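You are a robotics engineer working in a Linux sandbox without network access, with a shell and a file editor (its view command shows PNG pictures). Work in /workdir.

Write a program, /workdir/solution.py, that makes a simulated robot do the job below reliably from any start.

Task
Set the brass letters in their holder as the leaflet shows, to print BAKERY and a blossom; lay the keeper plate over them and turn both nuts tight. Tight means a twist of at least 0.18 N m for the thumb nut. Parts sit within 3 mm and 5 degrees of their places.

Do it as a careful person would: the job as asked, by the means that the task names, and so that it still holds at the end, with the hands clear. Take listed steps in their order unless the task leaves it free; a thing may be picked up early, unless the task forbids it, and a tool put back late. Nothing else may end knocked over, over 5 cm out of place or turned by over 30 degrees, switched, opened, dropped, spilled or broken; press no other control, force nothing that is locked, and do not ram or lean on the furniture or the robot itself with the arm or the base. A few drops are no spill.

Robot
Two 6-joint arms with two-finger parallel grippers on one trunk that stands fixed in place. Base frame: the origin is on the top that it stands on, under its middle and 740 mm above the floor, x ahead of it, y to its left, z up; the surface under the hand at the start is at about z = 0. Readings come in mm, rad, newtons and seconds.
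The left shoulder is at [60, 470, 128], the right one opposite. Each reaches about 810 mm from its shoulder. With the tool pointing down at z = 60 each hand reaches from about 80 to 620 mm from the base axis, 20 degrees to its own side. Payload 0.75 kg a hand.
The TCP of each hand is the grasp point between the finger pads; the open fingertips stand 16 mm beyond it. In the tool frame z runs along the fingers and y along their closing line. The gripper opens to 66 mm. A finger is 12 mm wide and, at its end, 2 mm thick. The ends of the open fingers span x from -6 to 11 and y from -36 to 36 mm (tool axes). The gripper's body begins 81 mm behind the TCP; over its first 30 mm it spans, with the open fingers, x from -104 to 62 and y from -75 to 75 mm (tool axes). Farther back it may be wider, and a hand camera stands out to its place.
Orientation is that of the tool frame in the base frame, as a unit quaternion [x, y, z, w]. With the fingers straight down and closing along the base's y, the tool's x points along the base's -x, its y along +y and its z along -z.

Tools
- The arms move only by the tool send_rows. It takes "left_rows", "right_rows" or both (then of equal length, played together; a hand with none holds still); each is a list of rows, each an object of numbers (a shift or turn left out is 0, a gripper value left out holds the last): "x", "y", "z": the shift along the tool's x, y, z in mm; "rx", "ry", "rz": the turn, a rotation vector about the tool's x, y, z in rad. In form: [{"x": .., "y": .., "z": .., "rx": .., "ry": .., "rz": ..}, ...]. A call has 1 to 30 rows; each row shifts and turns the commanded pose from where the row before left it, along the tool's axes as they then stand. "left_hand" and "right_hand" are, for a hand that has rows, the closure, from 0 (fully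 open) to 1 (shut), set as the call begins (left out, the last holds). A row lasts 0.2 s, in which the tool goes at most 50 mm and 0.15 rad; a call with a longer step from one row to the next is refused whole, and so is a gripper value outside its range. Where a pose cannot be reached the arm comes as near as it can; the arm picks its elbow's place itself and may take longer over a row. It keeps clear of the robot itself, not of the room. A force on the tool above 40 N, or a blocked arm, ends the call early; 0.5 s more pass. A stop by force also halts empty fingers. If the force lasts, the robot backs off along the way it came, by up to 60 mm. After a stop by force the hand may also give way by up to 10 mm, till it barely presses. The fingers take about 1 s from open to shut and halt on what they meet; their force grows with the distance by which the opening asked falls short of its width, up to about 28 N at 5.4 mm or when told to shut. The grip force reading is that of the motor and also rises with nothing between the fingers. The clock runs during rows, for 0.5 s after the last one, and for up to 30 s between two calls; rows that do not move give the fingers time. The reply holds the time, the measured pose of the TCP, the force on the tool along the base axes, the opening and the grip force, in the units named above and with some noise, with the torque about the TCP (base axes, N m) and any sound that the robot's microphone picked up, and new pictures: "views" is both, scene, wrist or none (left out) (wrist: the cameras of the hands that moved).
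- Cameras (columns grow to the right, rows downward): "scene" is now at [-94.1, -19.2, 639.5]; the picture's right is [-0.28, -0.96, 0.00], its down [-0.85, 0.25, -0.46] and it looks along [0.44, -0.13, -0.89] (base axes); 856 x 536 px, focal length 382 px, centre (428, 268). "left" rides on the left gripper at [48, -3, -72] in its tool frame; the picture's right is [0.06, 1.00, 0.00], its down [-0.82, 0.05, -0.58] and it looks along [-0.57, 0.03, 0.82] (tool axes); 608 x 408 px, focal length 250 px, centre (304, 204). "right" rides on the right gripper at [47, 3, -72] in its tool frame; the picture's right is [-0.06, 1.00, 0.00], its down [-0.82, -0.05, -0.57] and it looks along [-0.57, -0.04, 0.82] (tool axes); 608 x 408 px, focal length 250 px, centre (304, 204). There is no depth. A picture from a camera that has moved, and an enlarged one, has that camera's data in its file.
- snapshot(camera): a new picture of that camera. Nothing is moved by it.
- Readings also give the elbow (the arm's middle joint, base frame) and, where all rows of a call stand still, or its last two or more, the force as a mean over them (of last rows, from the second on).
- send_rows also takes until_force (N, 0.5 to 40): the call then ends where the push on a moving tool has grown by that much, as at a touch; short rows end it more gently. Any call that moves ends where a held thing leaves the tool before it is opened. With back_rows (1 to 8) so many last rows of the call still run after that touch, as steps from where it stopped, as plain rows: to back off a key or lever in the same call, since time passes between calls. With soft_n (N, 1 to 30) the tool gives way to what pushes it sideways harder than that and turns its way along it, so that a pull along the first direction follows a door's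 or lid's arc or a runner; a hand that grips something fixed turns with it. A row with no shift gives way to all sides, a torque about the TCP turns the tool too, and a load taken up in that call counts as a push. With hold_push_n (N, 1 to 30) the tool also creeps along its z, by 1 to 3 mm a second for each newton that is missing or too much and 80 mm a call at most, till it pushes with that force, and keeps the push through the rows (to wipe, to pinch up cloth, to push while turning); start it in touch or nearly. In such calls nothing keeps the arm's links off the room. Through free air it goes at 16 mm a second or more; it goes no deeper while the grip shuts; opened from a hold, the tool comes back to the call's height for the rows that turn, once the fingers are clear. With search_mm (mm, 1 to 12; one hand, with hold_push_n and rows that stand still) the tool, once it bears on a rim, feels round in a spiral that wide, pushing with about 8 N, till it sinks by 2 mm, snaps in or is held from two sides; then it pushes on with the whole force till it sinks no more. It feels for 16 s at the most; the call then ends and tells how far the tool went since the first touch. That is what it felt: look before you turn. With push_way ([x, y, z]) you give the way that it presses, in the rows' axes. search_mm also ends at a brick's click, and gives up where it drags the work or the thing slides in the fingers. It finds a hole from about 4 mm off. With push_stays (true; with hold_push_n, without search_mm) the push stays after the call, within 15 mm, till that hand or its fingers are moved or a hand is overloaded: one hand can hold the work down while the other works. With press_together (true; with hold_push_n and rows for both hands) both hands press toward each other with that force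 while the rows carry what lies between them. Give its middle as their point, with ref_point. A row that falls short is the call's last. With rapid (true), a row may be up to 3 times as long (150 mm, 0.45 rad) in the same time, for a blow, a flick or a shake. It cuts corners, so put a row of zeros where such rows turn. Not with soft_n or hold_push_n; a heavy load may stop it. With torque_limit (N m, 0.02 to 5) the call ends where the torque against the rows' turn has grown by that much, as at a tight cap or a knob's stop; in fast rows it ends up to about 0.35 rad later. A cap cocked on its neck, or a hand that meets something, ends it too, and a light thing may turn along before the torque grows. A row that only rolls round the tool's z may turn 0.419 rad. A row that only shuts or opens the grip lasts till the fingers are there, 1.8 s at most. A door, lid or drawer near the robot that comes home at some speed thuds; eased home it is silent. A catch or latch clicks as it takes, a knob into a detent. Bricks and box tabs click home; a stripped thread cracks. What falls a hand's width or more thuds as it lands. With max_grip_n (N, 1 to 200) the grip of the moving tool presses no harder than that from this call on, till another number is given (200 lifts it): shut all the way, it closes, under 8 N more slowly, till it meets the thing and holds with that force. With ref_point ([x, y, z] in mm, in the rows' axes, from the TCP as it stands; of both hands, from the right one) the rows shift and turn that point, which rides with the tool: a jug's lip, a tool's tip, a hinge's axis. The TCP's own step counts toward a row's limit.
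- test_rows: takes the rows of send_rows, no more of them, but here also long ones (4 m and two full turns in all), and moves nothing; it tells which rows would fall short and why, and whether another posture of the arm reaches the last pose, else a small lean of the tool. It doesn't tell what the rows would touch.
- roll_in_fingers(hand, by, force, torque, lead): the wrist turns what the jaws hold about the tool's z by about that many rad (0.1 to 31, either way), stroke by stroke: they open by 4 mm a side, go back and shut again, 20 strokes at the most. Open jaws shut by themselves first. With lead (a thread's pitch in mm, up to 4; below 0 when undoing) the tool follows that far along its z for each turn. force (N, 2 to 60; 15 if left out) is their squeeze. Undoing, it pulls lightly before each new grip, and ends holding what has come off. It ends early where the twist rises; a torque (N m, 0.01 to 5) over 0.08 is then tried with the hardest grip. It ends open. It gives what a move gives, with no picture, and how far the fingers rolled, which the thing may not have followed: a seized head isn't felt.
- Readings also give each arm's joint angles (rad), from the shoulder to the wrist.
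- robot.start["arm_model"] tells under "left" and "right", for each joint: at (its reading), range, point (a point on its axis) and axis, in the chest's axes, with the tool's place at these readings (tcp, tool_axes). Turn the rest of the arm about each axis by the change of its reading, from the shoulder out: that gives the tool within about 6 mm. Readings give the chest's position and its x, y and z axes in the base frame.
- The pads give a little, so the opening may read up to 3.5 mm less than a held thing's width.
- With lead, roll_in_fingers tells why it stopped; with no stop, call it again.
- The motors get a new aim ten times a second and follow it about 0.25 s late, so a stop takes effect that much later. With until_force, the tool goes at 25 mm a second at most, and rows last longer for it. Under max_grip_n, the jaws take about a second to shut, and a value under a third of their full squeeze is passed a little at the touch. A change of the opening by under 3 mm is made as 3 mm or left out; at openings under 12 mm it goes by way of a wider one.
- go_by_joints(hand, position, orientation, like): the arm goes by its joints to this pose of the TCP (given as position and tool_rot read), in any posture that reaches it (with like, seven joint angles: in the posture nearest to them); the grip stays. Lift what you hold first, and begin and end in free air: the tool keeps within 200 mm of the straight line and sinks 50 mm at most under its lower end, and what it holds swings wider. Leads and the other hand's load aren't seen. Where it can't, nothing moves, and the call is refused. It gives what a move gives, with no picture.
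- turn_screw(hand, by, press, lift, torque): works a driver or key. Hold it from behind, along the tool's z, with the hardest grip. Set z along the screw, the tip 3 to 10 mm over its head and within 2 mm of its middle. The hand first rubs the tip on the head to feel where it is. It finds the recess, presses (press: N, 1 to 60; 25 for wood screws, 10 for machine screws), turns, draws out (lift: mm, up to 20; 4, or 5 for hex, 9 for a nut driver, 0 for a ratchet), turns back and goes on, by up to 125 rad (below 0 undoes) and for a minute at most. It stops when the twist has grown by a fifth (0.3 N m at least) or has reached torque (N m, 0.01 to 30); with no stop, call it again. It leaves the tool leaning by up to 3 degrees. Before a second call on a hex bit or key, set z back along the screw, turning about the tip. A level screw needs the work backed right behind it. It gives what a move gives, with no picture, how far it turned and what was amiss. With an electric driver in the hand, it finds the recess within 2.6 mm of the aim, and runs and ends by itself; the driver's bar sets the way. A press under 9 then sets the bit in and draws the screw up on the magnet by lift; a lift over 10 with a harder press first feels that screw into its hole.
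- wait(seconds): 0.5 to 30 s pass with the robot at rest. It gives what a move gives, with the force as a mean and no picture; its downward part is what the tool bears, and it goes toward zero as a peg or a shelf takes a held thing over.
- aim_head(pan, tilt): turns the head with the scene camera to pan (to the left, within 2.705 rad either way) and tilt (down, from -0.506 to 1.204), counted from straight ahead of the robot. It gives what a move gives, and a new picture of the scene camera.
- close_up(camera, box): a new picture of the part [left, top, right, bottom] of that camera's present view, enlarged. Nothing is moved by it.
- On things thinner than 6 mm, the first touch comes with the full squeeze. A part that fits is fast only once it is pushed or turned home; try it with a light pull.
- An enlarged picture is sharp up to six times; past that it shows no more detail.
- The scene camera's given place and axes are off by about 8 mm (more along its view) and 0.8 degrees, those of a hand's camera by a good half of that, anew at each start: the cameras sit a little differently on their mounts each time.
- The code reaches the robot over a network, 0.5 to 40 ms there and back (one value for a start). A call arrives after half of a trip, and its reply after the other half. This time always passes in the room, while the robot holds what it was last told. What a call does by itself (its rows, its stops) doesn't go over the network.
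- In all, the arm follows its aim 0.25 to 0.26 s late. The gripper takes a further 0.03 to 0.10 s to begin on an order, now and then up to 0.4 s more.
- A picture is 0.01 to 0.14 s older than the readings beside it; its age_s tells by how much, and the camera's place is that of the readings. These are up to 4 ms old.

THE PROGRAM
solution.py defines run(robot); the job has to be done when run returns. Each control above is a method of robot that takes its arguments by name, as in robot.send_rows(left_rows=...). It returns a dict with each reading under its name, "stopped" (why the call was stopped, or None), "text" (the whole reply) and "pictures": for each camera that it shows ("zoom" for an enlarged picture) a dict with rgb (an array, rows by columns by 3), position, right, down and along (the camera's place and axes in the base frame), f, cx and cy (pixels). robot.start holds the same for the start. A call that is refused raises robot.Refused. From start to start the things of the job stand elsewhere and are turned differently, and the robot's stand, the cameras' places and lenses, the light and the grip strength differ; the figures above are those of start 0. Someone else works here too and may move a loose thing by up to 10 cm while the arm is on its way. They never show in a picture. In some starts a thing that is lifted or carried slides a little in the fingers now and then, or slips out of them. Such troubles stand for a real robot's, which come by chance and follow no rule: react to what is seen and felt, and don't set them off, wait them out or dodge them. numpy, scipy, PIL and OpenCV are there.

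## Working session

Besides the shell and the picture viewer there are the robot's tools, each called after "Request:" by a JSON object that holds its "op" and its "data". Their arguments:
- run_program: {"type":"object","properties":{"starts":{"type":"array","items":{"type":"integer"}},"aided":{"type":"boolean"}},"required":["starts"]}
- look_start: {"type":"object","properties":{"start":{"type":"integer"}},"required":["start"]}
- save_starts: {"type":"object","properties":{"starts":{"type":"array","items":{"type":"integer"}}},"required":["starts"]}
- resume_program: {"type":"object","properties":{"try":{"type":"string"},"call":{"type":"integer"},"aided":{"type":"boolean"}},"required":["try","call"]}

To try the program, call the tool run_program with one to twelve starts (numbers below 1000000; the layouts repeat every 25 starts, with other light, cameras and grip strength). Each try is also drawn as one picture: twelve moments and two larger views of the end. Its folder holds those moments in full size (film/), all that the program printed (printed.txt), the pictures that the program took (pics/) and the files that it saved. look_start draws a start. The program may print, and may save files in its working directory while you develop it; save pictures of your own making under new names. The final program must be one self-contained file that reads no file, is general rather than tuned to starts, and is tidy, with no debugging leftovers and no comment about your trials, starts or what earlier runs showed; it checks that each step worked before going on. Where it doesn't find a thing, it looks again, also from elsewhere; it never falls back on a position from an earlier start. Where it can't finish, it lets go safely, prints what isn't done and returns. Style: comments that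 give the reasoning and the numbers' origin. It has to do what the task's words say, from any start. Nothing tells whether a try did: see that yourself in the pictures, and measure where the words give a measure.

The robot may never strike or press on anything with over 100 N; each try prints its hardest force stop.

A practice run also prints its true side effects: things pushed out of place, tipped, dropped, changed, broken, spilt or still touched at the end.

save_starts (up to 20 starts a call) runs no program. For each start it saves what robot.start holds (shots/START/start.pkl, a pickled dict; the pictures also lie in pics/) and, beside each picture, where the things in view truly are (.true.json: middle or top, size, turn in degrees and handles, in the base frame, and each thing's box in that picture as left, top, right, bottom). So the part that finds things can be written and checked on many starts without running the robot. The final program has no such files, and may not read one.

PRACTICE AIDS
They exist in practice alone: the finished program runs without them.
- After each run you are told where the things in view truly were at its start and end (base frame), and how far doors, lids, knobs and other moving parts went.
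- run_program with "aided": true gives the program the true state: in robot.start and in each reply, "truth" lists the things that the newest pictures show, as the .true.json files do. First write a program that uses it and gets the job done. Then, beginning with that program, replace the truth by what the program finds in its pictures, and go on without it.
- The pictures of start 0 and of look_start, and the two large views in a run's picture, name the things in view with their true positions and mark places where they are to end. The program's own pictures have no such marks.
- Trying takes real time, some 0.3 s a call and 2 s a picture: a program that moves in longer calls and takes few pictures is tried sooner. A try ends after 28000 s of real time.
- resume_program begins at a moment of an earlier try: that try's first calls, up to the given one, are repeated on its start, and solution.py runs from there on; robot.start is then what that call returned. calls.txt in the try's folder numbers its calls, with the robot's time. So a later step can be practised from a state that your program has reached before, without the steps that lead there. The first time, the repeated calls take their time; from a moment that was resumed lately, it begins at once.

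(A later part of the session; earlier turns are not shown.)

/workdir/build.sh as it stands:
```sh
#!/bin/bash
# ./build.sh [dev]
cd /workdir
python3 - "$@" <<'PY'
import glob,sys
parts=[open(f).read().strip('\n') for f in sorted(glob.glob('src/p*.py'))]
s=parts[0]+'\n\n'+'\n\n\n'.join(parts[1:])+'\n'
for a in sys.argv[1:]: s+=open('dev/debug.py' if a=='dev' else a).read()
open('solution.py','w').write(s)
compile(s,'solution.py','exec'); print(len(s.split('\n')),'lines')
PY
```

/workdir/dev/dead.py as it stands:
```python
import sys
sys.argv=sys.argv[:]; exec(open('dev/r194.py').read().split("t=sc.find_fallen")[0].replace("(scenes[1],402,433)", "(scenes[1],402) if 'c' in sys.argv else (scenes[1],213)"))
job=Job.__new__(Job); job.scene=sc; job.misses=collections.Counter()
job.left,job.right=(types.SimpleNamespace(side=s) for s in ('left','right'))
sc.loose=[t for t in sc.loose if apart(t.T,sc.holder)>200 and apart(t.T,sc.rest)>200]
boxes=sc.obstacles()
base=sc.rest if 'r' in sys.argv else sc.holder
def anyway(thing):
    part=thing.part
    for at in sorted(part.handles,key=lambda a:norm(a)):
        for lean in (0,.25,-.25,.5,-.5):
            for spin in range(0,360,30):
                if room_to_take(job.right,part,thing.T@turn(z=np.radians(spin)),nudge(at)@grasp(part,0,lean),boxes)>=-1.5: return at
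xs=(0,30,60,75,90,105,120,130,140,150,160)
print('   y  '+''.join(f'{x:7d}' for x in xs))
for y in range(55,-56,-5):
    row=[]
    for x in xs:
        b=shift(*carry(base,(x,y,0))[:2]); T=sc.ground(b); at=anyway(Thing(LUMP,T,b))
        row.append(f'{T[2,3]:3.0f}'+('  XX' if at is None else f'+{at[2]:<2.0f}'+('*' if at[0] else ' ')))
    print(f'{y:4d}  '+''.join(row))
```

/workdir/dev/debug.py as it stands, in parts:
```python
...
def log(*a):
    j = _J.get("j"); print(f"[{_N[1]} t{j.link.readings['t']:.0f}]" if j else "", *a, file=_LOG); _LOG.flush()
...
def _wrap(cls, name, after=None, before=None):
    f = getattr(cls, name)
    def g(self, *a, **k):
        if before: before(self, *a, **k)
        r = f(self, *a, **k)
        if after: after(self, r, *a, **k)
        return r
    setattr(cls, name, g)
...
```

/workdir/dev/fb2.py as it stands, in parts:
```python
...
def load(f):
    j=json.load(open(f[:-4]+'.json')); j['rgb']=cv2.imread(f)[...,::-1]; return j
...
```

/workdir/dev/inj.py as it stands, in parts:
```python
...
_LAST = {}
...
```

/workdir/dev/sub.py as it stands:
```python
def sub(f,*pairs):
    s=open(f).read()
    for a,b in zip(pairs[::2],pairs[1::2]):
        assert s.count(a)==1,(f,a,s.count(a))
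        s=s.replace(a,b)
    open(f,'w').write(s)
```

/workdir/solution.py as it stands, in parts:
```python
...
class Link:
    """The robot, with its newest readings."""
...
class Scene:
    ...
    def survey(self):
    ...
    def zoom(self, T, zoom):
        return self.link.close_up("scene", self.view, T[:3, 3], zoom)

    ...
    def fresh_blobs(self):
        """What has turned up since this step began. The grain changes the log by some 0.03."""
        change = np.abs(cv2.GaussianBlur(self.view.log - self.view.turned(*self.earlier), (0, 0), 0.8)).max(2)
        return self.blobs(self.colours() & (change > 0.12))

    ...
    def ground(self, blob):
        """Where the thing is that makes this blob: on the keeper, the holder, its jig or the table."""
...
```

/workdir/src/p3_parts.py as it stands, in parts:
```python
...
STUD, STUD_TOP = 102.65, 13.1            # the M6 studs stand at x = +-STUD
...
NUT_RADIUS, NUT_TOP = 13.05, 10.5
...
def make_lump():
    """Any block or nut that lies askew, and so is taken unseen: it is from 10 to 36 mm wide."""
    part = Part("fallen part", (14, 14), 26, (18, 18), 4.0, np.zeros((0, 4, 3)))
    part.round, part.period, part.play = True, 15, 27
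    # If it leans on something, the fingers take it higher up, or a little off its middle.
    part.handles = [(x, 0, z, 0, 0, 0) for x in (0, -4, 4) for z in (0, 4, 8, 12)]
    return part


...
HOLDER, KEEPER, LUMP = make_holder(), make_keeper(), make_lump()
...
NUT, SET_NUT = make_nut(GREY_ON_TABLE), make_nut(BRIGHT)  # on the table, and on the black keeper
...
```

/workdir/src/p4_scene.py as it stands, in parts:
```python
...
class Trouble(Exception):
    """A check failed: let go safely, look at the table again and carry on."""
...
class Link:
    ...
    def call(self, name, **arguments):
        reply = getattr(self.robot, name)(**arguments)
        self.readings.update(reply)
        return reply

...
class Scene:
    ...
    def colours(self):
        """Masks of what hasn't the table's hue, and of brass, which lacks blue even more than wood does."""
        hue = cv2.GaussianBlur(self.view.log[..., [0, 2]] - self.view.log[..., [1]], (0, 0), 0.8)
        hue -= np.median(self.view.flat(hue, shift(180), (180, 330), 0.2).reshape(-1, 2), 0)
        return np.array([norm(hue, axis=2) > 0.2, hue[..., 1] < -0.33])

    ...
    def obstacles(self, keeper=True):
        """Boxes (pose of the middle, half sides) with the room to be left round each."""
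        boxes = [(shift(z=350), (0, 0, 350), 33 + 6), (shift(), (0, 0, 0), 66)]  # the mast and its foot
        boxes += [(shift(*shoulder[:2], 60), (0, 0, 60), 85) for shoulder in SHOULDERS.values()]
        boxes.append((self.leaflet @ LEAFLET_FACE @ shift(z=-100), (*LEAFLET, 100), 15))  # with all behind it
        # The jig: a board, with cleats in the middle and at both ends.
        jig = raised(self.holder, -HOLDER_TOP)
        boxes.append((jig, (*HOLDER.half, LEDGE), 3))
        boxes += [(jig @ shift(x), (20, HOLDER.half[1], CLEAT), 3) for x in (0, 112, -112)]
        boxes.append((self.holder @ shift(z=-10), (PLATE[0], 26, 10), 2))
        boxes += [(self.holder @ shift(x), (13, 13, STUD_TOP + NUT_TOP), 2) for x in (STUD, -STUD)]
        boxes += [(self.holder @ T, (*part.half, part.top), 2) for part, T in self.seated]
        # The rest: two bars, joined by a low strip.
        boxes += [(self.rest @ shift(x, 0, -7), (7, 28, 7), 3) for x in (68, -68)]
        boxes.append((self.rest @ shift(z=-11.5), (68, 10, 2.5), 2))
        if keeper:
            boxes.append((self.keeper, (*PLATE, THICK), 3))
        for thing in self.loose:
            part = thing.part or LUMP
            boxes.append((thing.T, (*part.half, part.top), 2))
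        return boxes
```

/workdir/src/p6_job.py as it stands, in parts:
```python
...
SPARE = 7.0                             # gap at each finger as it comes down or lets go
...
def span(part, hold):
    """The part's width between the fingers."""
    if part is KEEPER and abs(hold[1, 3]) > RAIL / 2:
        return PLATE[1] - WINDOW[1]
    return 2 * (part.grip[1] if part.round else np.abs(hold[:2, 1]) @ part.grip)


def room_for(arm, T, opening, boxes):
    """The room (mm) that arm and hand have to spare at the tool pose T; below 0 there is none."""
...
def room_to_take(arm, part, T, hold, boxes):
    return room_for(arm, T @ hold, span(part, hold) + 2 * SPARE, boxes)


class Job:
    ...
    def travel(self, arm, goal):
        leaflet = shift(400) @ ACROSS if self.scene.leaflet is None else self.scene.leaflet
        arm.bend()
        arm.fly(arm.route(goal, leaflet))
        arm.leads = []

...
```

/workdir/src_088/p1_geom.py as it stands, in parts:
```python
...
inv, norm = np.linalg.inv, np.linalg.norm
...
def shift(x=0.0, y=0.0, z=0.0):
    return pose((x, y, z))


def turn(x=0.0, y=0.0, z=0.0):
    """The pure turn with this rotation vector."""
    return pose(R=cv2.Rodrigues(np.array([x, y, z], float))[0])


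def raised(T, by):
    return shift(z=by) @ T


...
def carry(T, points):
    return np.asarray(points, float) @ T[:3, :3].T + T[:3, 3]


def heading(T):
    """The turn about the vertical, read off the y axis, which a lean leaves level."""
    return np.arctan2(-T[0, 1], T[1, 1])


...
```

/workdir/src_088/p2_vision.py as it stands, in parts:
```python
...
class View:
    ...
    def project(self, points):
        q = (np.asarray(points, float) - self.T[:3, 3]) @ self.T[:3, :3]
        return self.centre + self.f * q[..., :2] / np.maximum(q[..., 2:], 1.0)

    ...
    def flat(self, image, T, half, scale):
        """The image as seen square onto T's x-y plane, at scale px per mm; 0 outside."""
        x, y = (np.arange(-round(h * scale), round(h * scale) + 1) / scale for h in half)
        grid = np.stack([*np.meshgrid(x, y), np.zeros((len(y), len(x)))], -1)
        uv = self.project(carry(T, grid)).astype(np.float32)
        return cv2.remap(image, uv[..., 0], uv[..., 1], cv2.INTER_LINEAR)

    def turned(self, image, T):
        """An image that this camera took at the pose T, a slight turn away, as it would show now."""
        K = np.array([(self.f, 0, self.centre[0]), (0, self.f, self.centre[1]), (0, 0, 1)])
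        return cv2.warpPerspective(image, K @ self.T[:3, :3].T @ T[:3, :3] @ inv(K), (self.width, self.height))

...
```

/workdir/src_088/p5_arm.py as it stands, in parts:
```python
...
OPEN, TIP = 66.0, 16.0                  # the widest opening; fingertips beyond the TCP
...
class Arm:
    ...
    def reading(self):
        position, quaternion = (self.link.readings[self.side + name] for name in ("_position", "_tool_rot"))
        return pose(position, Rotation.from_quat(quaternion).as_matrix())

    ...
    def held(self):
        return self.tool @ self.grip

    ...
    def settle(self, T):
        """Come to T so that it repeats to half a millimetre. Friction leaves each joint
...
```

```bash
cd /workdir && python - <<'E'
import sys; sys.path.insert(0,'dev')
from sub import sub
sub('src/p3_parts.py', "for z in (0, 4, 8, 12)]", "for z in (0, 4, 8, 12, 18)]")
sub('src/p6_job.py',
'''    return room_for(arm, T @ hold, span(part, hold) + 2 * SPARE, boxes)
''','''    # At a part of unknown width the fingers also need room on their way in.
    strokes = (0, 14, 28) if part is LUMP else (0,)
    return min(room_for(arm, T @ hold, span(part, hold) + 2 * SPARE - stroke, boxes) for stroke in strokes)
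''')
E
./build.sh && python dev/r194.py | tail -12; python dev/dead.py c | tail -24 & python dev/dead.py r > /tmp/r.txt; wait; tail -10 /tmp/r.txt; grep -n "LUMP" src/p6_job.py
```

```text
1633 lines
fallen part [ 131.1 -216.5   10. ] [ 135. -220.    0.] [105.5 -28.9 -11. ]
259 5.1147825717926025
('right', 180, np.float64(0.0), (4, 0, 4, 0, 0, 0), np.float64(7.0), np.float64(-11.0))
('right', 180, np.float64(0.0), (4, 0, 8, 0, 0, 0), np.float64(7.0), np.float64(-11.0))
('right', 0, np.float64(-0.25), (-4, 0, 4, 0, 0, 0), np.float64(7.0), np.float64(-11.0))
('right', 180, np.float64(0.25), (4, 0, 4, 0, 0, 0), np.float64(7.0), np.float64(-11.0))
('right', 180, np.float64(0.0), (4, 0, 12, 0, 0, 0), np.float64(7.0), np.float64(-11.0))
('right', 195, np.float64(0.0), (4, 0, 8, 0, 0, 0), np.float64(7.0), np.float64(-11.0))
('right', 0, np.float64(-0.25), (-4, 0, 8, 0, 0, 0), np.float64(7.0), np.float64(-11.0))
('right', 180, np.float64(0.25), (4, 0, 8, 0, 0, 0), np.float64(7.0), np.float64(-11.0))
('right', 180, np.float64(0.5), (4, 0, 4, 0, 0, 0), np.float64(7.0), np.float64(-11.0))
('right', 0, np.float64(-0.5), (-4, 0, 4, 0, 0, 0), np.float64(7.0), np.float64(-11.0))
   y        0     30     60     75     90    105    120    130    140    150    160
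  55    0+0    0+0    0+0    0+0    0+0    0+0    0+0    0+0    0+0    0+0    0+0  
  50    0+0    0+0    0+0    0+0    0+0    0+0    0+0    0+0    0+0    0+0    0+0  
  45    0+0    0+0    0+0    0+0    0+0    0+0    0+0    0+0    0+0    0+0    0+0  
  40   26+0   26+0   26+0   26+0   26+0   26+0   26+0   10+0   10+0    0+0    0+0  
  35   26+0   26+0   26+0   26+0   26+0   26+0   26+0   10+0   10+0    0+0    0+0  
  30   26+0   26+0   26+0   26+4   26+0   26+4   26+0   10+4   10+0    0+0    0+0  
  25   26+4   26+4   26+4   26+4   26+0   26+4   26+0   10+4   10+0    0+0    0+0  
  20   26+4 * 26+4 * 26+4 * 26+4   26+0   26+8 * 26+8 * 10+4   10+0    0+0    0+0  
  15   26+8   26+8   26+8   26+4   26+0   26+12  26+8 * 10+4   10+0    0+0    0+0  
  10   26+8   26+8   26+8   26+4   26+0   26+12* 26+12* 10+4   10+0    0+0    0+0  
   5   26+8   26+8   26+8   26+4   26+0   26+8 * 26+8 * 10+4   10+0    0+0    0+0  
   0   26+4   26+4   26+4   26+4   26+0   26+8   26+0 * 10+4   10+0    0+0    0+0  
  -5   26+4   26+4   26+4   26+4   26+0   26+4   26+0   10+4   10+0    0+0    0+0  
 -10   26+0   26+0   26+0   26+0   26+0   26+0   26+0   10+4   10+0    0+0    0+0  
 -15   26+0   26+0   26+0   26+0   26+0   26+0   26+0   10+4   10+0    0+0    0+0  
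 -20   21+0   21+0   21+0   21+0   21+0   21+0   21+0   10+4   10+0    0+0    0+0  
 -25   10+4 * 10+4 * 10+0 * 10+4 * 10+4 * 10+4 * 10+4   10+0   10+0    0+0    0+0  
 -30   10+4   10+4   10+0   10+4   10+4   10+4   10+4   10+0   10+0    0+0    0+0  
 -35    0+8 *  0+8 *  0+4    0+8 *  0+8 *  0+8 *  0+8 *  0+4 *  0+4    0+0    0+0  
 -40    0+0 *  0+0 *  0+0    0+0 *  0+0 *  0+0 *  0+0 *  0+4    0+0    0+0    0+0  
 -45    0+0    0+0    0+0    0+0    0+0    0+0    0+0    0+0    0+0    0+0    0+0  
 -50    0+0    0+0    0+0    0+0    0+0    0+0    0+0    0+0    0+0    0+0    0+0  
 -55    0+0    0+0    0+0    0+0    0+0    0+0    0+0    0+0    0+0    0+0    0+0  
 -10   19+0   19+0   19+0   19+0   19+0   19+0   19+0    0+0    0+0    0+0    0+0  
 -15   19+0   19+0   19+0   19+0   19+0   19+0   19+0    0+0    0+0    0+0    0+0  
 -20    0+18   0+18   0+18   0+18   0+18   0+18   0+0    0+0    0+0    0+0    0+0  
 -25    0+18   0+18   0+18   0+18   0+18   0+12*  0+0    0+0    0+0    0+0    0+0  
 -30    0+0 *  0+0 *  0+4 *  0+0 *  0+0 *  0+0 *  0+0    0+0    0+0    0+0    0+0  
 -35    0+0    0+0    0+0    0+0    0+0    0+0    0+0    0+0    0+0    0+0    0+0  
 -40    0+0    0+0    0+0    0+0    0+0    0+0    0+0    0+0    0+0    0+0    0+0  
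 -45    0+0    0+0    0+0    0+0    0+0    0+0    0+0    0+0    0+0    0+0    0+0  
 -50    0+0    0+0    0+0    0+0    0+0    0+0    0+0    0+0    0+0    0+0    0+0  
 -55    0+0    0+0    0+0    0+0    0+0    0+0    0+0    0+0    0+0    0+0    0+0  
49:    strokes = (0, 14, 28) if part is LUMP else (0,)
94:        if part is LUMP:
154:        if part is LUMP:
226:            direct = arm is self.right and part is not LUMP and not any((lean, own, *at[:2], at[3], part.tipped))
240:            thing = Thing(LUMP, self.scene.ground(thing.blob), thing.blob)
```

```bash
cd /workdir && python - <<'E'
import sys; sys.path.insert(0,'dev')
from sub import sub
sub('src/p4_scene.py',
'''        boxes += [(self.holder @ shift(x), (13, 13, STUD_TOP + NUT_TOP), 2) for x in (STUD, -STUD)]
''','''        boxes += [(self.holder @ shift(x), (4, 4, STUD_TOP), 2) for x in (STUD, -STUD)]
        boxes += [(T, (*NUT.half, NUT_TOP), 2) for T in self.nuts.values()]
''')
E
cat > dev/rim.py <<'E'

# ===== dev-only: repeated drops on the jig's rim =====
import random, inspect
_RNG = []; _CNT = [0, 0]
def _rim(self, arm, place):
    if not _RNG: _RNG.append(random.Random(int(self.link.robot.start["right_position"][0] * 100) + SEED))
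    rng = _RNG[0]
    if _CNT[0]: log(f"TRUTH recovered after {_CNT[1]} rounds")
    if _CNT[0] >= NDROPS: raise SystemExit
    _CNT[0] += 1; _CNT[1] = 0
    kind = rng.choice(KINDS)
    s = rng.choice((1, -1))
    x, y = {"near": (rng.uniform(-125, 125), -rng.uniform(20, 33)), "far": (rng.uniform(-125, 125), rng.uniform(20, 33)),
            "end": (s * rng.uniform(114, 130), rng.uniform(-25, 25)), "stud": (s * (STUD + rng.uniform(-12, 12)), rng.uniform(-14, 14)),
            "row": (rng.uniform(-75, 75), rng.uniform(-18, 18))}[kind]
    at = shift(*carry(self.scene.holder, (x, y, 0))[:2], rng.uniform(42, 48)) @ turn(z=heading(self.scene.holder) + rng.uniform(-.3, .3))
    self.travel(arm, raised(at @ inv(arm.grip), 10)); arm.settle(at @ inv(arm.grip))
    _LAST["name"] = "@" + arm.load.name.lower() + " "; _W[:] = [_LAST["name"]]
    log(f"NUT DROP {kind} {arm.load.name} in holder {carry(inv(self.scene.holder), arm.held[:3,3])[:2]}")
    self.link.call("send_rows", **{arm.side + "_rows": [{}] * 3, arm.side + "_hand": float(1 - (arm.opening + 10) / OPEN)})
    arm.aim = arm.reading(); arm.load = None
    raise Trouble("dropped")
Job.approach = _rim
_W = []
_undone = Job.undone
Job.undone = lambda s: _undone(s) + ([f"drop {_CNT[0]}"] if _undone(s) else [])
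def _round(s, *a):
    _CNT[1] += 1
    t = s.link.readings.get("truth") or []
    if _W: _LAST["name"] = _W[0]
_wrap(Scene, "survey", before=_round)
E
cat > rim.sh <<'E'
#!/bin/bash
echo "
DROPS=[]; WATCH=[]; SEED=$1; NDROPS=$2; KINDS=$3" > /tmp/drops.py; ./build.sh dev dev/inj.py dev/rim.py /tmp/drops.py
E
chmod +x rim.sh; ./rim.sh 1 8 '["near","near","near","far","end","stud"]'; grep -n "aim_head" runs/089_start194/calls.txt | head -16;  grep -n "aim_head" runs/089_start190/calls.txt | head -20
```

```text
1814 lines
11:11 31.8 s aim_head
51:51 84.8 s aim_head
77:77 125.0 s aim_head
104:104 167.1 s aim_head
132:132 210.7 s aim_head
158:158 250.0 s aim_head
184:184 291.4 s aim_head
215:215 341.8 s aim_head
233:233 374.7 s aim_head
251:251 406.1 s aim_head
276:276 452.4 s aim_head
304:304 496.8 s aim_head
333:333 546.9 s aim_head
364:364 587.1 s aim_head
394:394 630.8 s aim_head
399:399 636.0 s aim_head
11:11 32.9 s aim_head
51:51 90.5 s aim_head
81:81 138.7 s aim_head
109:109 183.0 s aim_head
139:139 232.4 s aim_head
168:168 279.2 s aim_head
196:196 324.0 s aim_head
222:222 367.6 s aim_head
250:250 410.4 s aim_head
277:277 451.4 s aim_head
307:307 499.7 s aim_head
337:337 547.0 s aim_head
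379:379 598.4 s aim_head
412:412 645.4 s aim_head
485:485 827.3 s aim_head
514:514 880.1 s aim_head
553:553 932.7 s aim_head
710:710 1213.9 s aim_head
738:738 1269.5 s aim_head
```

Request:
{"op": "resume_program", "data": {"try": "089_start194", "call": 363, "aided": true}}

```text
start 194: the program ran to its end; ended at 1670 s after 818 calls; force stops 0; side effects: none; picture: runs/090_start194/film.png
truly, at the start (base frame, mm): letter b block middle [253.0, -48.0, 12.0], turned -100.0 degrees; letter a block middle [204.0, -274.0, 12.0], turned 168.0 degrees; letter k block middle [189.0, 154.0, 12.0], turned 7.0 degrees; letter e block middle [53.0, -123.0, 12.0], turned -92.0 degrees; letter r block middle [1.0, -123.0, 12.0], turned -20.0 degrees; letter y block middle [23.0, 145.0, 12.0], turned -156.0 degrees; blossom block middle [422.0, -348.0, 12.0], turned 50.0 degrees; keeper plate middle [276.0, -214.0, 17.0], turned -93.0 degrees; thumb nut middle [185.0, 233.0, 5.0], turned 121.0 degrees; thumb nut middle [218.0, -396.0, 5.0], turned -154.0 degrees; keeper rest middle [276.0, -214.0, 7.0], turned -93.0 degrees; leaflet middle [509.0, -45.0, 133.0], turned -91.0 degrees; gold foil reel middle [560.0, -440.0, 50.0], turned 90.0 degrees; type holder middle [160.0, -110.0, 20.0], turned -90.0 degrees; letter p block middle [70.0, 80.0, 12.0], turned -86.0 degrees; letter f block middle [80.0, -380.0, 12.0], turned -85.0 degrees
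truly, at the end (base frame, mm): letter b block middle [159.0, -171.0, 26.0], turned -90.0 degrees; letter a block middle [159.0, -152.0, 26.0], turned -90.0 degrees; letter k block middle [159.0, -131.0, 26.0], turned -90.0 degrees; letter e block middle [159.0, -112.0, 26.0], turned -90.0 degrees; letter r block middle [159.0, -93.0, 26.0], turned -90.0 degrees; letter y block middle [159.0, -73.0, 26.0], turned -90.0 degrees; blossom block middle [159.0, -54.0, 26.0], turned -89.0 degrees; keeper plate middle [160.0, -111.0, 24.0], turned -90.0 degrees; thumb nut middle [191.0, -78.0, 19.0], turned 90.0 degrees; thumb nut middle [154.0, -201.0, 36.0], turned -160.0 degrees; cake slice blank right side middle [218.0, 642.0, 1.0], turned to -0.0 degrees (shut 90.0, open 0.0); letter f block middle [80.0, -380.0, 12.0], turned -85.0 degrees; cake slice blank right ear middle [109.0, 610.0, 1.0], turned to -0.0 degrees (shut 107.0, open 0.0); silver foil reel middle [540.0, -520.0, 30.0], turned 90.0 degrees; keeper rest middle [275.0, -214.0, 7.0], turned -93.0 degrees; gold foil reel middle [560.0, -440.0, 50.0], turned 90.0 degrees
truly, parts that move: cake slice blank right side turns from 90 (shut) to 0 (open) degrees: -0 at the start, -0 to -0 on the way, -0 at the end; cake slice blank right ear turns from 107 (shut) to 0 (open) degrees: -0 at the start, -0 to -0 on the way, -0 at the end
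Trying again: dropped.
Trying again: dropped.
Trying again: dropped.
Trying again: dropped.
Trying again: the fingers missed the fallen part.
Trying again: the fingers missed the fallen part.
Trying again: the fingers missed the fallen part.
Trying again: the fingers missed the fallen part.
Trying again: the fingers missed the fallen part.
Trying again: the fingers missed the fallen part.
Trying again: the fingers missed the fallen part.
Trying again: the fingers missed the fallen part.
Trying again: the fingers missed the fallen part.
Trying again: the fingers missed the fallen part.
Trying again: the fingers missed the fallen part.
Not done: tighten the right nut, tighten the left nut, drop 4
```

```bash
cd /workdir && grep -E "TRUTH|NUT|PICK|TROUBLE|opening 0" runs/090_start194/log.txt | cut -c1-190; ls runs/090_start194/pics | grep png | tail -50 | tr '\n' ' '
```

```text
[24 t606] PICK right nut [ 218.  -397.2    0. ] h-90.6 tilt[-0. -0.] hold [-1.5  0.  19.5] r[-0.  0.  0.]
[32 t634]  opening 0.0 -> 24.8 f33.3
[36 t640] NUT DROP stud nut in holder [102.1  -2.5]
[37 t641] TROUBLE dropped
[42 t652] TRUTH [185.0, 233.0, 5.0] y121.0 t0; [154.0, -201.0, 36.0] y-160.0 t20
[46 t652] NUT seek fallen nut none
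[49 t652] PICK left nut [185.1 233.1   0. ] h-90.0 tilt[ 0. -0.] hold [-1.5  0.  19.5] r[-0.  0.  0.]
[57 t672]  opening 0.0 -> 24.8 f32.8
[73 t708] TRUTH [237.0, -31.0, 5.0] y-149.0 t0; [154.0, -201.0, 36.0] y-160.0 t20
[78 t708] NUT seek fallen nut none
[79 t708] PICK right nut [237.  -30.7   0. ] h-90.3 tilt[-0. -0.] hold [-1.5  0.  19.5] r[-0.  0.  0.]
[87 t727]  opening 0.0 -> 24.8 f32.8
[89 t728] TRUTH recovered after 2 rounds
[91 t732] NUT DROP end nut in holder [-121.9  -20. ]
[92 t734] TROUBLE dropped
[97 t747] TRUTH [134.0, 70.0, 5.0] y157.0 t180; [154.0, -201.0, 36.0] y-160.0 t20
[108 t747] NUT seek fallen nut none
[109 t747] PICK right nut [133.7  69.8   0. ] h-90.2 tilt[ 0. -0.] hold [-1.5  0.  19.5] r[-0.  0.  0.]
[120 t775]  opening 0.0 -> 24.8 f32.7
[122 t776] TRUTH recovered after 1 rounds
[124 t781] NUT DROP far nut in holder [-47.7  22.8]
[125 t782] TROUBLE dropped
[130 t794] TRUTH [233.0, -53.0, 5.0] y11.0 t0; [154.0, -201.0, 36.0] y-160.0 t20
[139 t794] NUT seek fallen nut none
[140 t794] PICK right nut [233.3 -53.2   0. ] h-90.0 tilt[-0. -0.] hold [-1.5  0.  19.5] r[-0.  0.  0.]
[148 t816]  opening 0.0 -> 24.4 f33.2
[150 t817] TRUTH recovered after 1 rounds
[152 t821] NUT DROP far nut in holder [-25.1  29.7]
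[153 t822] TROUBLE dropped
[158 t834] TRUTH [192.0, -77.0, 19.0] y90.0 t90; [154.0, -201.0, 36.0] y-160.0 t20
[170 t834] NUT seek fallen nut fallen part tipped 0.00 [184.3 -74.8  26. ] h-0.0 tilt[0. 0.]
[203 t862] NUT seek nut None
[206 t862] PICK right fallen part [184.3 -74.8  26. ] h-0.0 tilt[0. 0.] hold [ 2.5  0.  24. ] r[-0.  0.  0.]
[213 t900]  opening 0.0 -> 0.0 f16.6
[213 t900] TROUBLE the fingers missed the fallen part
[219 t913] TRUTH [192.0, -77.0, 19.0] y90.0 t90; [154.0, -201.0, 36.0] y-160.0 t20
[231 t913] NUT seek fallen nut fallen part tipped 0.00 [184.3 -74.8  26. ] h-0.0 tilt[0. 0.]
[264 t941] NUT seek nut None
[267 t941] PICK right fallen part [184.3 -74.8  26. ] h-0.0 tilt[0. 0.] hold [ 2.5  0.  20. ] r[-0.  0.  0.]
[274 t978]  opening 0.0 -> 0.0 f26.0
[274 t978] TROUBLE the fingers missed the fallen part
[280 t992] TRUTH [192.0, -77.0, 19.0] y90.0 t90; [154.0, -201.0, 36.0] y-160.0 t20
[292 t992] NUT seek fallen nut fallen part tipped 0.00 [184.3 -74.8  26. ] h-0.0 tilt[0. 0.]
[325 t1020] NUT seek nut None
[328 t1020] PICK left fallen part [185.4 -74.8  26. ] h-0.0 tilt[0. 0.] hold [ 2.5  0.  20. ] r[-0.  0.  0.]
[336 t1057]  opening 0.0 -> 0.0 f25.7
[336 t1057] TROUBLE the fingers missed the fallen part
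[342 t1072] TRUTH [192.0, -77.0, 19.0] y90.0 t90; [154.0, -201.0, 36.0] y-160.0 t20
[354 t1072] NUT seek fallen nut fallen part tipped 0.00 [184.3 -74.8  26. ] h-0.0 tilt[0. 0.]
[387 t1099] NUT seek nut None
[390 t1099] PICK right fallen part [184.3 -74.8  26. ] h-0.0 tilt[0. 0.] hold [-1.5  0.  20. ] r[-0.  0.  0.]
[397 t1134]  opening 0.0 -> 0.0 f24.1
[397 t1134] TROUBLE the fingers missed the fallen part
[403 t1149] TRUTH [192.0, -76.0, 19.0] y90.0 t90; [154.0, -201.0, 36.0] y-160.0 t20
[415 t1149] NUT seek fallen nut fallen part tipped 0.00 [184.3 -74.9  26. ] h-0.0 tilt[0. 0.]
[448 t1174] NUT seek nut None
[451 t1174] PICK left fallen part [184.3 -74.9  26. ] h-0.0 tilt[0. 0.] hold [-1.5  0.  20. ] r[-0.  0.  0.]
[458 t1209]  opening 0.0 -> 0.0 f22.8
[458 t1209] TROUBLE the fingers missed the fallen part
[464 t1224] TRUTH [192.0, -77.0, 19.0] y90.0 t90; [154.0, -201.0, 36.0] y-160.0 t20
[476 t1224] NUT seek fallen nut fallen part tipped 0.00 [184.3 -74.9  26. ] h-0.0 tilt[0. 0.]
[508 t1250] NUT seek nut None
[511 t1250] PICK right fallen part [185.4 -74.8  26. ] h-0.0 tilt[0. 0.] hold [-1.5  0.  24. ] r[-0.  0.  0.]
[518 t1285]  opening 0.0 -> 0.0 f23.4
[518 t1285] TROUBLE the fingers missed the fallen part
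[524 t1299] TRUTH [192.0, -77.0, 19.0] y90.0 t90; [154.0, -201.0, 36.0] y-160.0 t20
[537 t1299] NUT seek fallen nut fallen part tipped 0.00 [184.3 -74.8  26. ] h-0.0 tilt[0. 0.]
[569 t1326] NUT seek nut None
[572 t1326] PICK right fallen part [184.3 -74.8  26. ] h180.0 tilt[0. 0.] hold [-5.5  0.  24. ] r[-0.  0.  0.]
[578 t1359]  opening 0.0 -> 0.0 f23.6
[578 t1359] TROUBLE the fingers missed the fallen part
[583 t1371] TRUTH [192.0, -77.0, 19.0] y90.0 t90; [154.0, -201.0, 36.0] y-160.0 t20
[595 t1371] NUT seek fallen nut fallen part tipped 0.00 [184.3 -74.9  26. ] h-0.0 tilt[0. 0.]
[628 t1399] NUT seek nut None
[631 t1399] PICK right fallen part [184.3 -74.9  26. ] h180.0 tilt[0. 0.] hold [-5.5  0.  20. ] r[-0.  0.  0.]
[637 t1436]  opening 0.0 -> 0.0 f18.5
[637 t1436] TROUBLE the fingers missed the fallen part
[642 t1448] TRUTH [191.0, -76.0, 19.0] y90.0 t90; [154.0, -201.0, 36.0] y-160.0 t20
[653 t1448] NUT seek fallen nut fallen part tipped 0.00 [184.3 -74.8  26. ] h-0.0 tilt[0. 0.]
[686 t1476] NUT seek nut None
[689 t1476] PICK right fallen part [185.4 -74.8  26. ] h180.0 tilt[0. 0.] hold [-1.5  0.  20. ] r[-0.  0.  0.]
[695 t1511]  opening 0.0 -> 0.0 f22.9
[695 t1511] TROUBLE the fingers missed the fallen part
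[700 t1523] TRUTH [191.0, -77.0, 19.0] y90.0 t90; [154.0, -201.0, 36.0] y-160.0 t20
[712 t1523] NUT seek fallen nut fallen part tipped 0.00 [184.3 -74.9  26. ] h-0.0 tilt[0. 0.]
[745 t1550] NUT seek nut None
[748 t1550] PICK left fallen part [184.3 -74.9  26. ] h180.0 tilt[0. 0.] hold [-5.5  0.  20. ] r[-0.  0.  0.]
[755 t1584]  opening 0.0 -> 0.0 f22.5
[755 t1584] TROUBLE the fingers missed the fallen part
[761 t1599] TRUTH [191.0, -76.0, 19.0] y90.0 t90; [154.0, -201.0, 36.0] y-160.0 t20
[773 t1599] NUT seek fallen nut fallen part tipped 0.00 [184.3 -74.8  26. ] h-0.0 tilt[0. 0.]
[806 t1626] NUT seek nut None
[809 t1626] PICK right fallen part [184.3 -74.8  26. ] h180.0 tilt[0. 0.] hold [-8.1  0.  19.4] r[ -0.  -14.3  -0. ]
[815 t1662]  opening 0.0 -> 0.0 f18.5
[815 t1662] TROUBLE the fingers missed the fallen part
922_zoom.png 923_zoom.png 939_scene.png 940_zoom.png 941_zoom.png 942_zoom.png 943_zoom.png 944_zoom.png 945_zoom.png 946_zoom.png 947_zoom.png 948_zoom.png 949_zoom.png 950_zoom.png 951_zoom.png 952_zoom.png 953_scene.png 954_zoom.png 955_zoom.png 956_zoom.png 957_zoom.png 958_zoom.png 959_zoom.png 960_zoom.png 961_zoom.png 962_zoom.png 963_scene.png 964_zoom.png 965_zoom.png 966_zoom.png 967_zoom.png 968_zoom.png 969_zoom.png 970_zoom.png 971_zoom.png 972_zoom.png 973_zoom.png 974_zoom.png 975_scene.png 976_zoom.png 977_zoom.png 978_zoom.png 979_zoom.png 980_zoom.png 981_zoom.png 982_zoom.png 983_zoom.png 984_zoom.png 998_scene.png 999_zoom.png 
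```

```bash
cd /workdir && cp runs/090_start194/pics/$(ls runs/090_start194/pics | grep png | sort -n | awk -F_ '$1>953' | sed -n 2p) pics/a.png; ls runs/090_start194/pics | grep scene.png | sort -n | tr '\n' ' '
```

```text
419_scene.png 453_scene.png 485_scene.png 510_scene.png 544_scene.png 572_scene.png 585_scene.png 595_scene.png 607_scene.png 634_scene.png 647_scene.png 657_scene.png 669_scene.png 695_scene.png 708_scene.png 718_scene.png 730_scene.png 757_scene.png 770_scene.png 780_scene.png 792_scene.png 818_scene.png 831_scene.png 841_scene.png 853_scene.png 879_scene.png 892_scene.png 902_scene.png 914_scene.png 939_scene.png 953_scene.png 963_scene.png 975_scene.png 998_scene.png 1011_scene.png 1021_scene.png 1033_scene.png 1057_scene.png 1069_scene.png 1079_scene.png 1091_scene.png 1115_scene.png 1128_scene.png 1138_scene.png 1150_scene.png 1176_scene.png 1189_scene.png 1199_scene.png 1211_scene.png 
```

View /workdir/runs/090_start194/film.png

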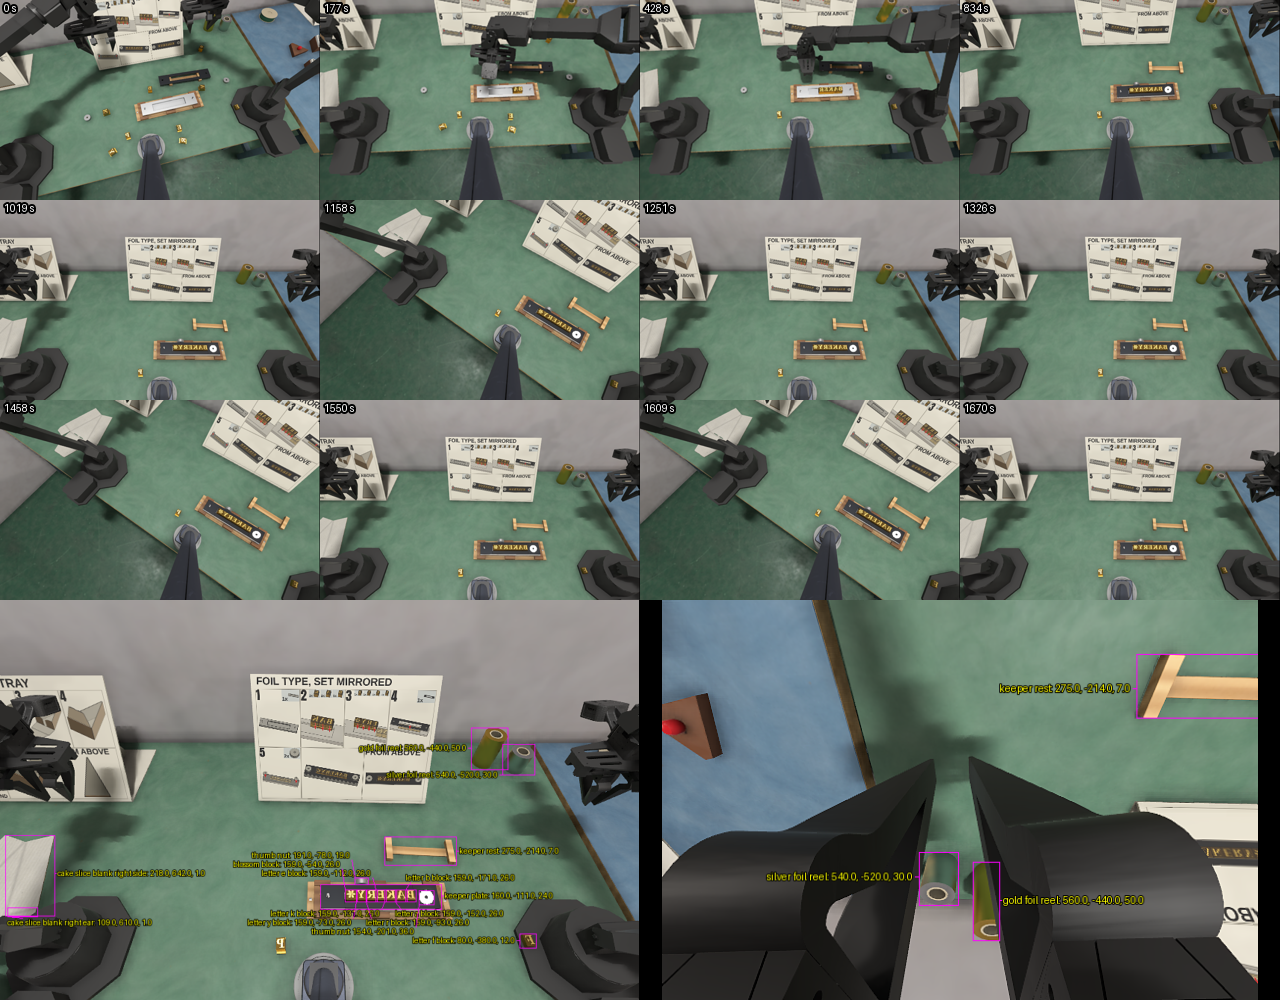

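```bash
cd /workdir && cat > dev/rp.py <<'E'
import sys, json, glob, numpy as np, cv2, types
sys.path.insert(0,'/workdir')
import solution as S
from solution import *
np.set_printoptions(precision=1, suppress=True, linewidth=200)
class R:
    start={}
    def __init__(s,run):
        s.files={int(f.split('/')[-1].split('_')[0]):f for f in glob.glob(f'runs/{run}/pics/*.png')}
        s.scenes=sorted(n for n,f in s.files.items() if 'scene' in f); s.n=0
    def pic(s,n):
        f=s.files[n]; j=json.load(open(f[:-4]+'.json')); j['rgb']=cv2.imread(f)[...,::-1].copy(); return j
    def aim_head(s,**k): return {'pictures':{'scene':s.pic(s.n)}}
    def close_up(s,camera,box):
        # the saved enlargement that matches best, else the plain picture scaled up
        P=s.pic(s.n); k=856/(box[2]-box[0]); cx,cy=(P['cx']-box[0])*k,(P['cy']-box[1])*k
        nxt=min([m for m in s.scenes if m>s.n]+[10**6])
        for m in sorted(s.files):
            if s.n<m<nxt:
                j=json.load(open(s.files[m][:-4]+'.json'))
                if abs(j['f']-P['f']*k)<30 and abs(j['cx']-cx)<60 and abs(j['cy']-cy)<60 and np.allclose(j['position'],P['position'],atol=1): return {'pictures':{'zoom':s.pic(m)}}
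        im=cv2.warpAffine(P['rgb'],np.array([[k,0,-box[0]*k+(k-1)/2],[0,k,-box[1]*k+(k-1)/2]]),(856,536),flags=cv2.INTER_CUBIC)
        return {'pictures':{'zoom':dict(P,rgb=im,f=P['f']*k,cx=cx,cy=cy)}}
E
./build.sh; cat > /tmp/t.py <<'E'
exec(open('dev/rp.py').read())
r=R('090_start194'); sc=Scene(Link(r))
for n in (419,453,572):
    r.n=n; sc.survey(); print(n, len(sc.seated), sc.covered, list(sc.nuts), [(t.part and t.part.name, t.T[:3,3]) for t in sc.loose])
    for b in sc.fresh_blobs(): print('  fresh', b[:3,3], carry(inv(sc.holder), sc.ground(b)[:3,3]))
v=sc.zoom(sc.holder,1600/sc.view.f); cv2.imwrite('pics/a.png',cv2.resize(v.rgb[130:400,50:830,::-1],None,fx=2,fy=2,interpolation=cv2.INTER_CUBIC))
E
python /tmp/t.py
```

```text
1634 lines
419 7 True [] [(None, array([ -23., -600.,    0.])), (None, array([ -67., -586.,    0.])), ('nut', array([ 218. , -397.2,    0. ])), ('F', array([  79.9, -380.8,   -0. ])), (None, array([ -73., -344.,    0.])), (None, array([ 291., -284.,    0.])), (None, array([ 251., -282.,    0.])), (None, array([ 271., -212.,    0.])), (None, array([ 299., -148.,    0.])), (None, array([ 259., -146.,    0.])), ('P', array([69.9, 80.3,  0. ])), ('nut', array([185.1, 233.1,   0. ]))]
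453 7 True [] [(None, array([ -23., -600.,    0.])), (None, array([ -67., -586.,    0.])), ('F', array([  79.9, -380.8,   -0. ])), (None, array([ -73., -344.,    0.])), (None, array([ 291., -284.,    0.])), (None, array([ 251., -282.,    0.])), (None, array([ 271., -212.,    0.])), (None, array([ 299., -148.,    0.])), (None, array([ 259., -146.,    0.])), ('P', array([69.9, 80.3,  0. ])), ('nut', array([185.1, 233.1,   0. ]))]
  fresh [ 175. -216.    0.] [96.2  3.3  5. ]
572 7 True [] [(None, array([ -23., -600.,    0.])), (None, array([ -67., -586.,    0.])), ('F', array([  79.9, -380.8,   -0. ])), (None, array([ -73., -344.,    0.])), (None, array([ 291., -284.,    0.])), (None, array([ 251., -282.,    0.])), (None, array([ 271., -212.,    0.])), (None, array([ 299., -148.,    0.])), (None, array([ 259., -146.,    0.])), ('P', array([69.9, 80.3,  0. ]))]
  fresh [ 367. -602.    0.] [491.5 206.3 -21. ]
  fresh [  27. -600.    0.] [ 488.8 -133.7  -21. ]
  fresh [ 313. -600.    0.] [489.3 152.3 -21. ]
  fresh [ -69. -586.    0.] [ 474.6 -229.7  -21. ]
  fresh [ 175. -216.    0.] [96.2  3.3  5. ]
  fresh [197. -78.   0.] [-36.1  24.6   5. ]
```

View /workdir/pics/a.png

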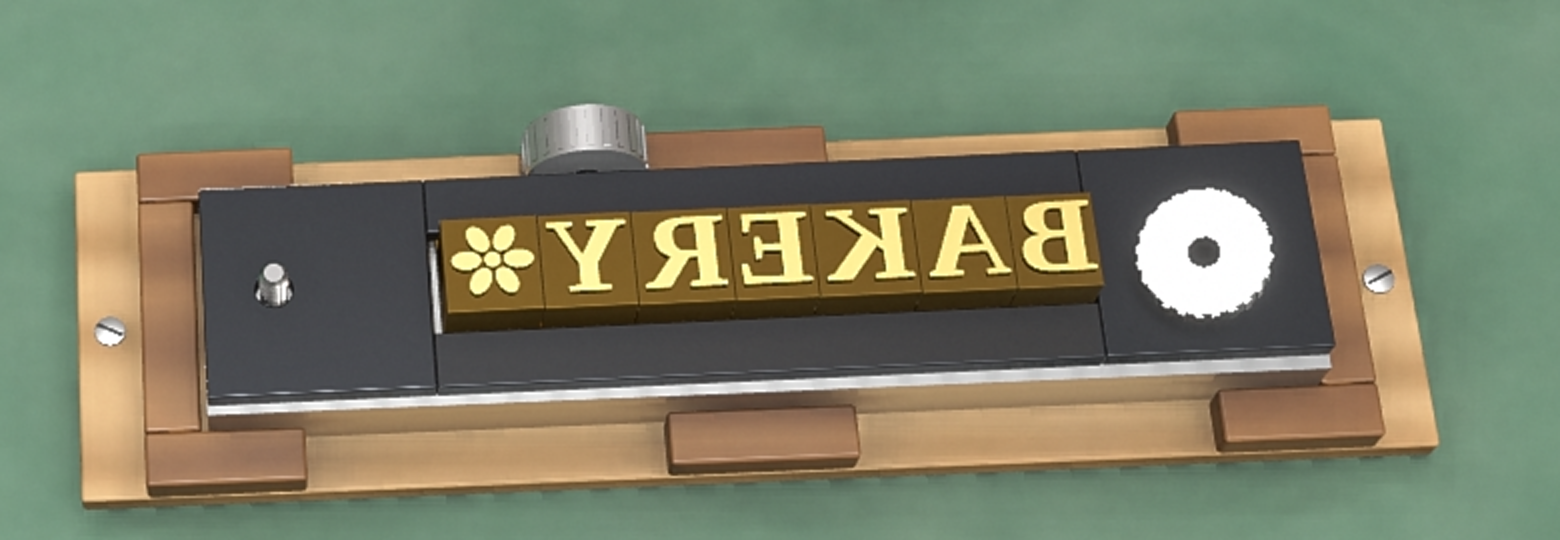

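```bash
cd /workdir && cat > /tmp/t.py <<'E'
exec(open('dev/rp.py').read())
r=R('090_start194'); sc=Scene(Link(r))
for n in (419,572):
    r.n=n; sc.survey()
change = np.abs(cv2.GaussianBlur(sc.view.log - sc.view.turned(*sc.earlier), (0, 0), 0.8)).max(2)
c=sc.colours()
u,v=sc.view.project(sc.holder[:3,3]).astype(int)
ims=[sc.view.rgb[...,::-1]]+[np.dstack([m*255]*3).astype(np.uint8) for m in (c[0],change>0.12,c[0]&(change>0.12))]
cv2.imwrite('pics/a.png',np.vstack([cv2.resize(i[v-35:v+30,u-110:u+110],None,fx=4,fy=4,interpolation=0) for i in ims]))
print(np.median(sc.view.flat(sc.view.log[..., [0, 2]] - sc.view.log[..., [1]], shift(180), (180, 330), 0.2).reshape(-1, 2), 0)*100)
E
python /tmp/t.py
```

```text
[-23.5 -17.1]
```

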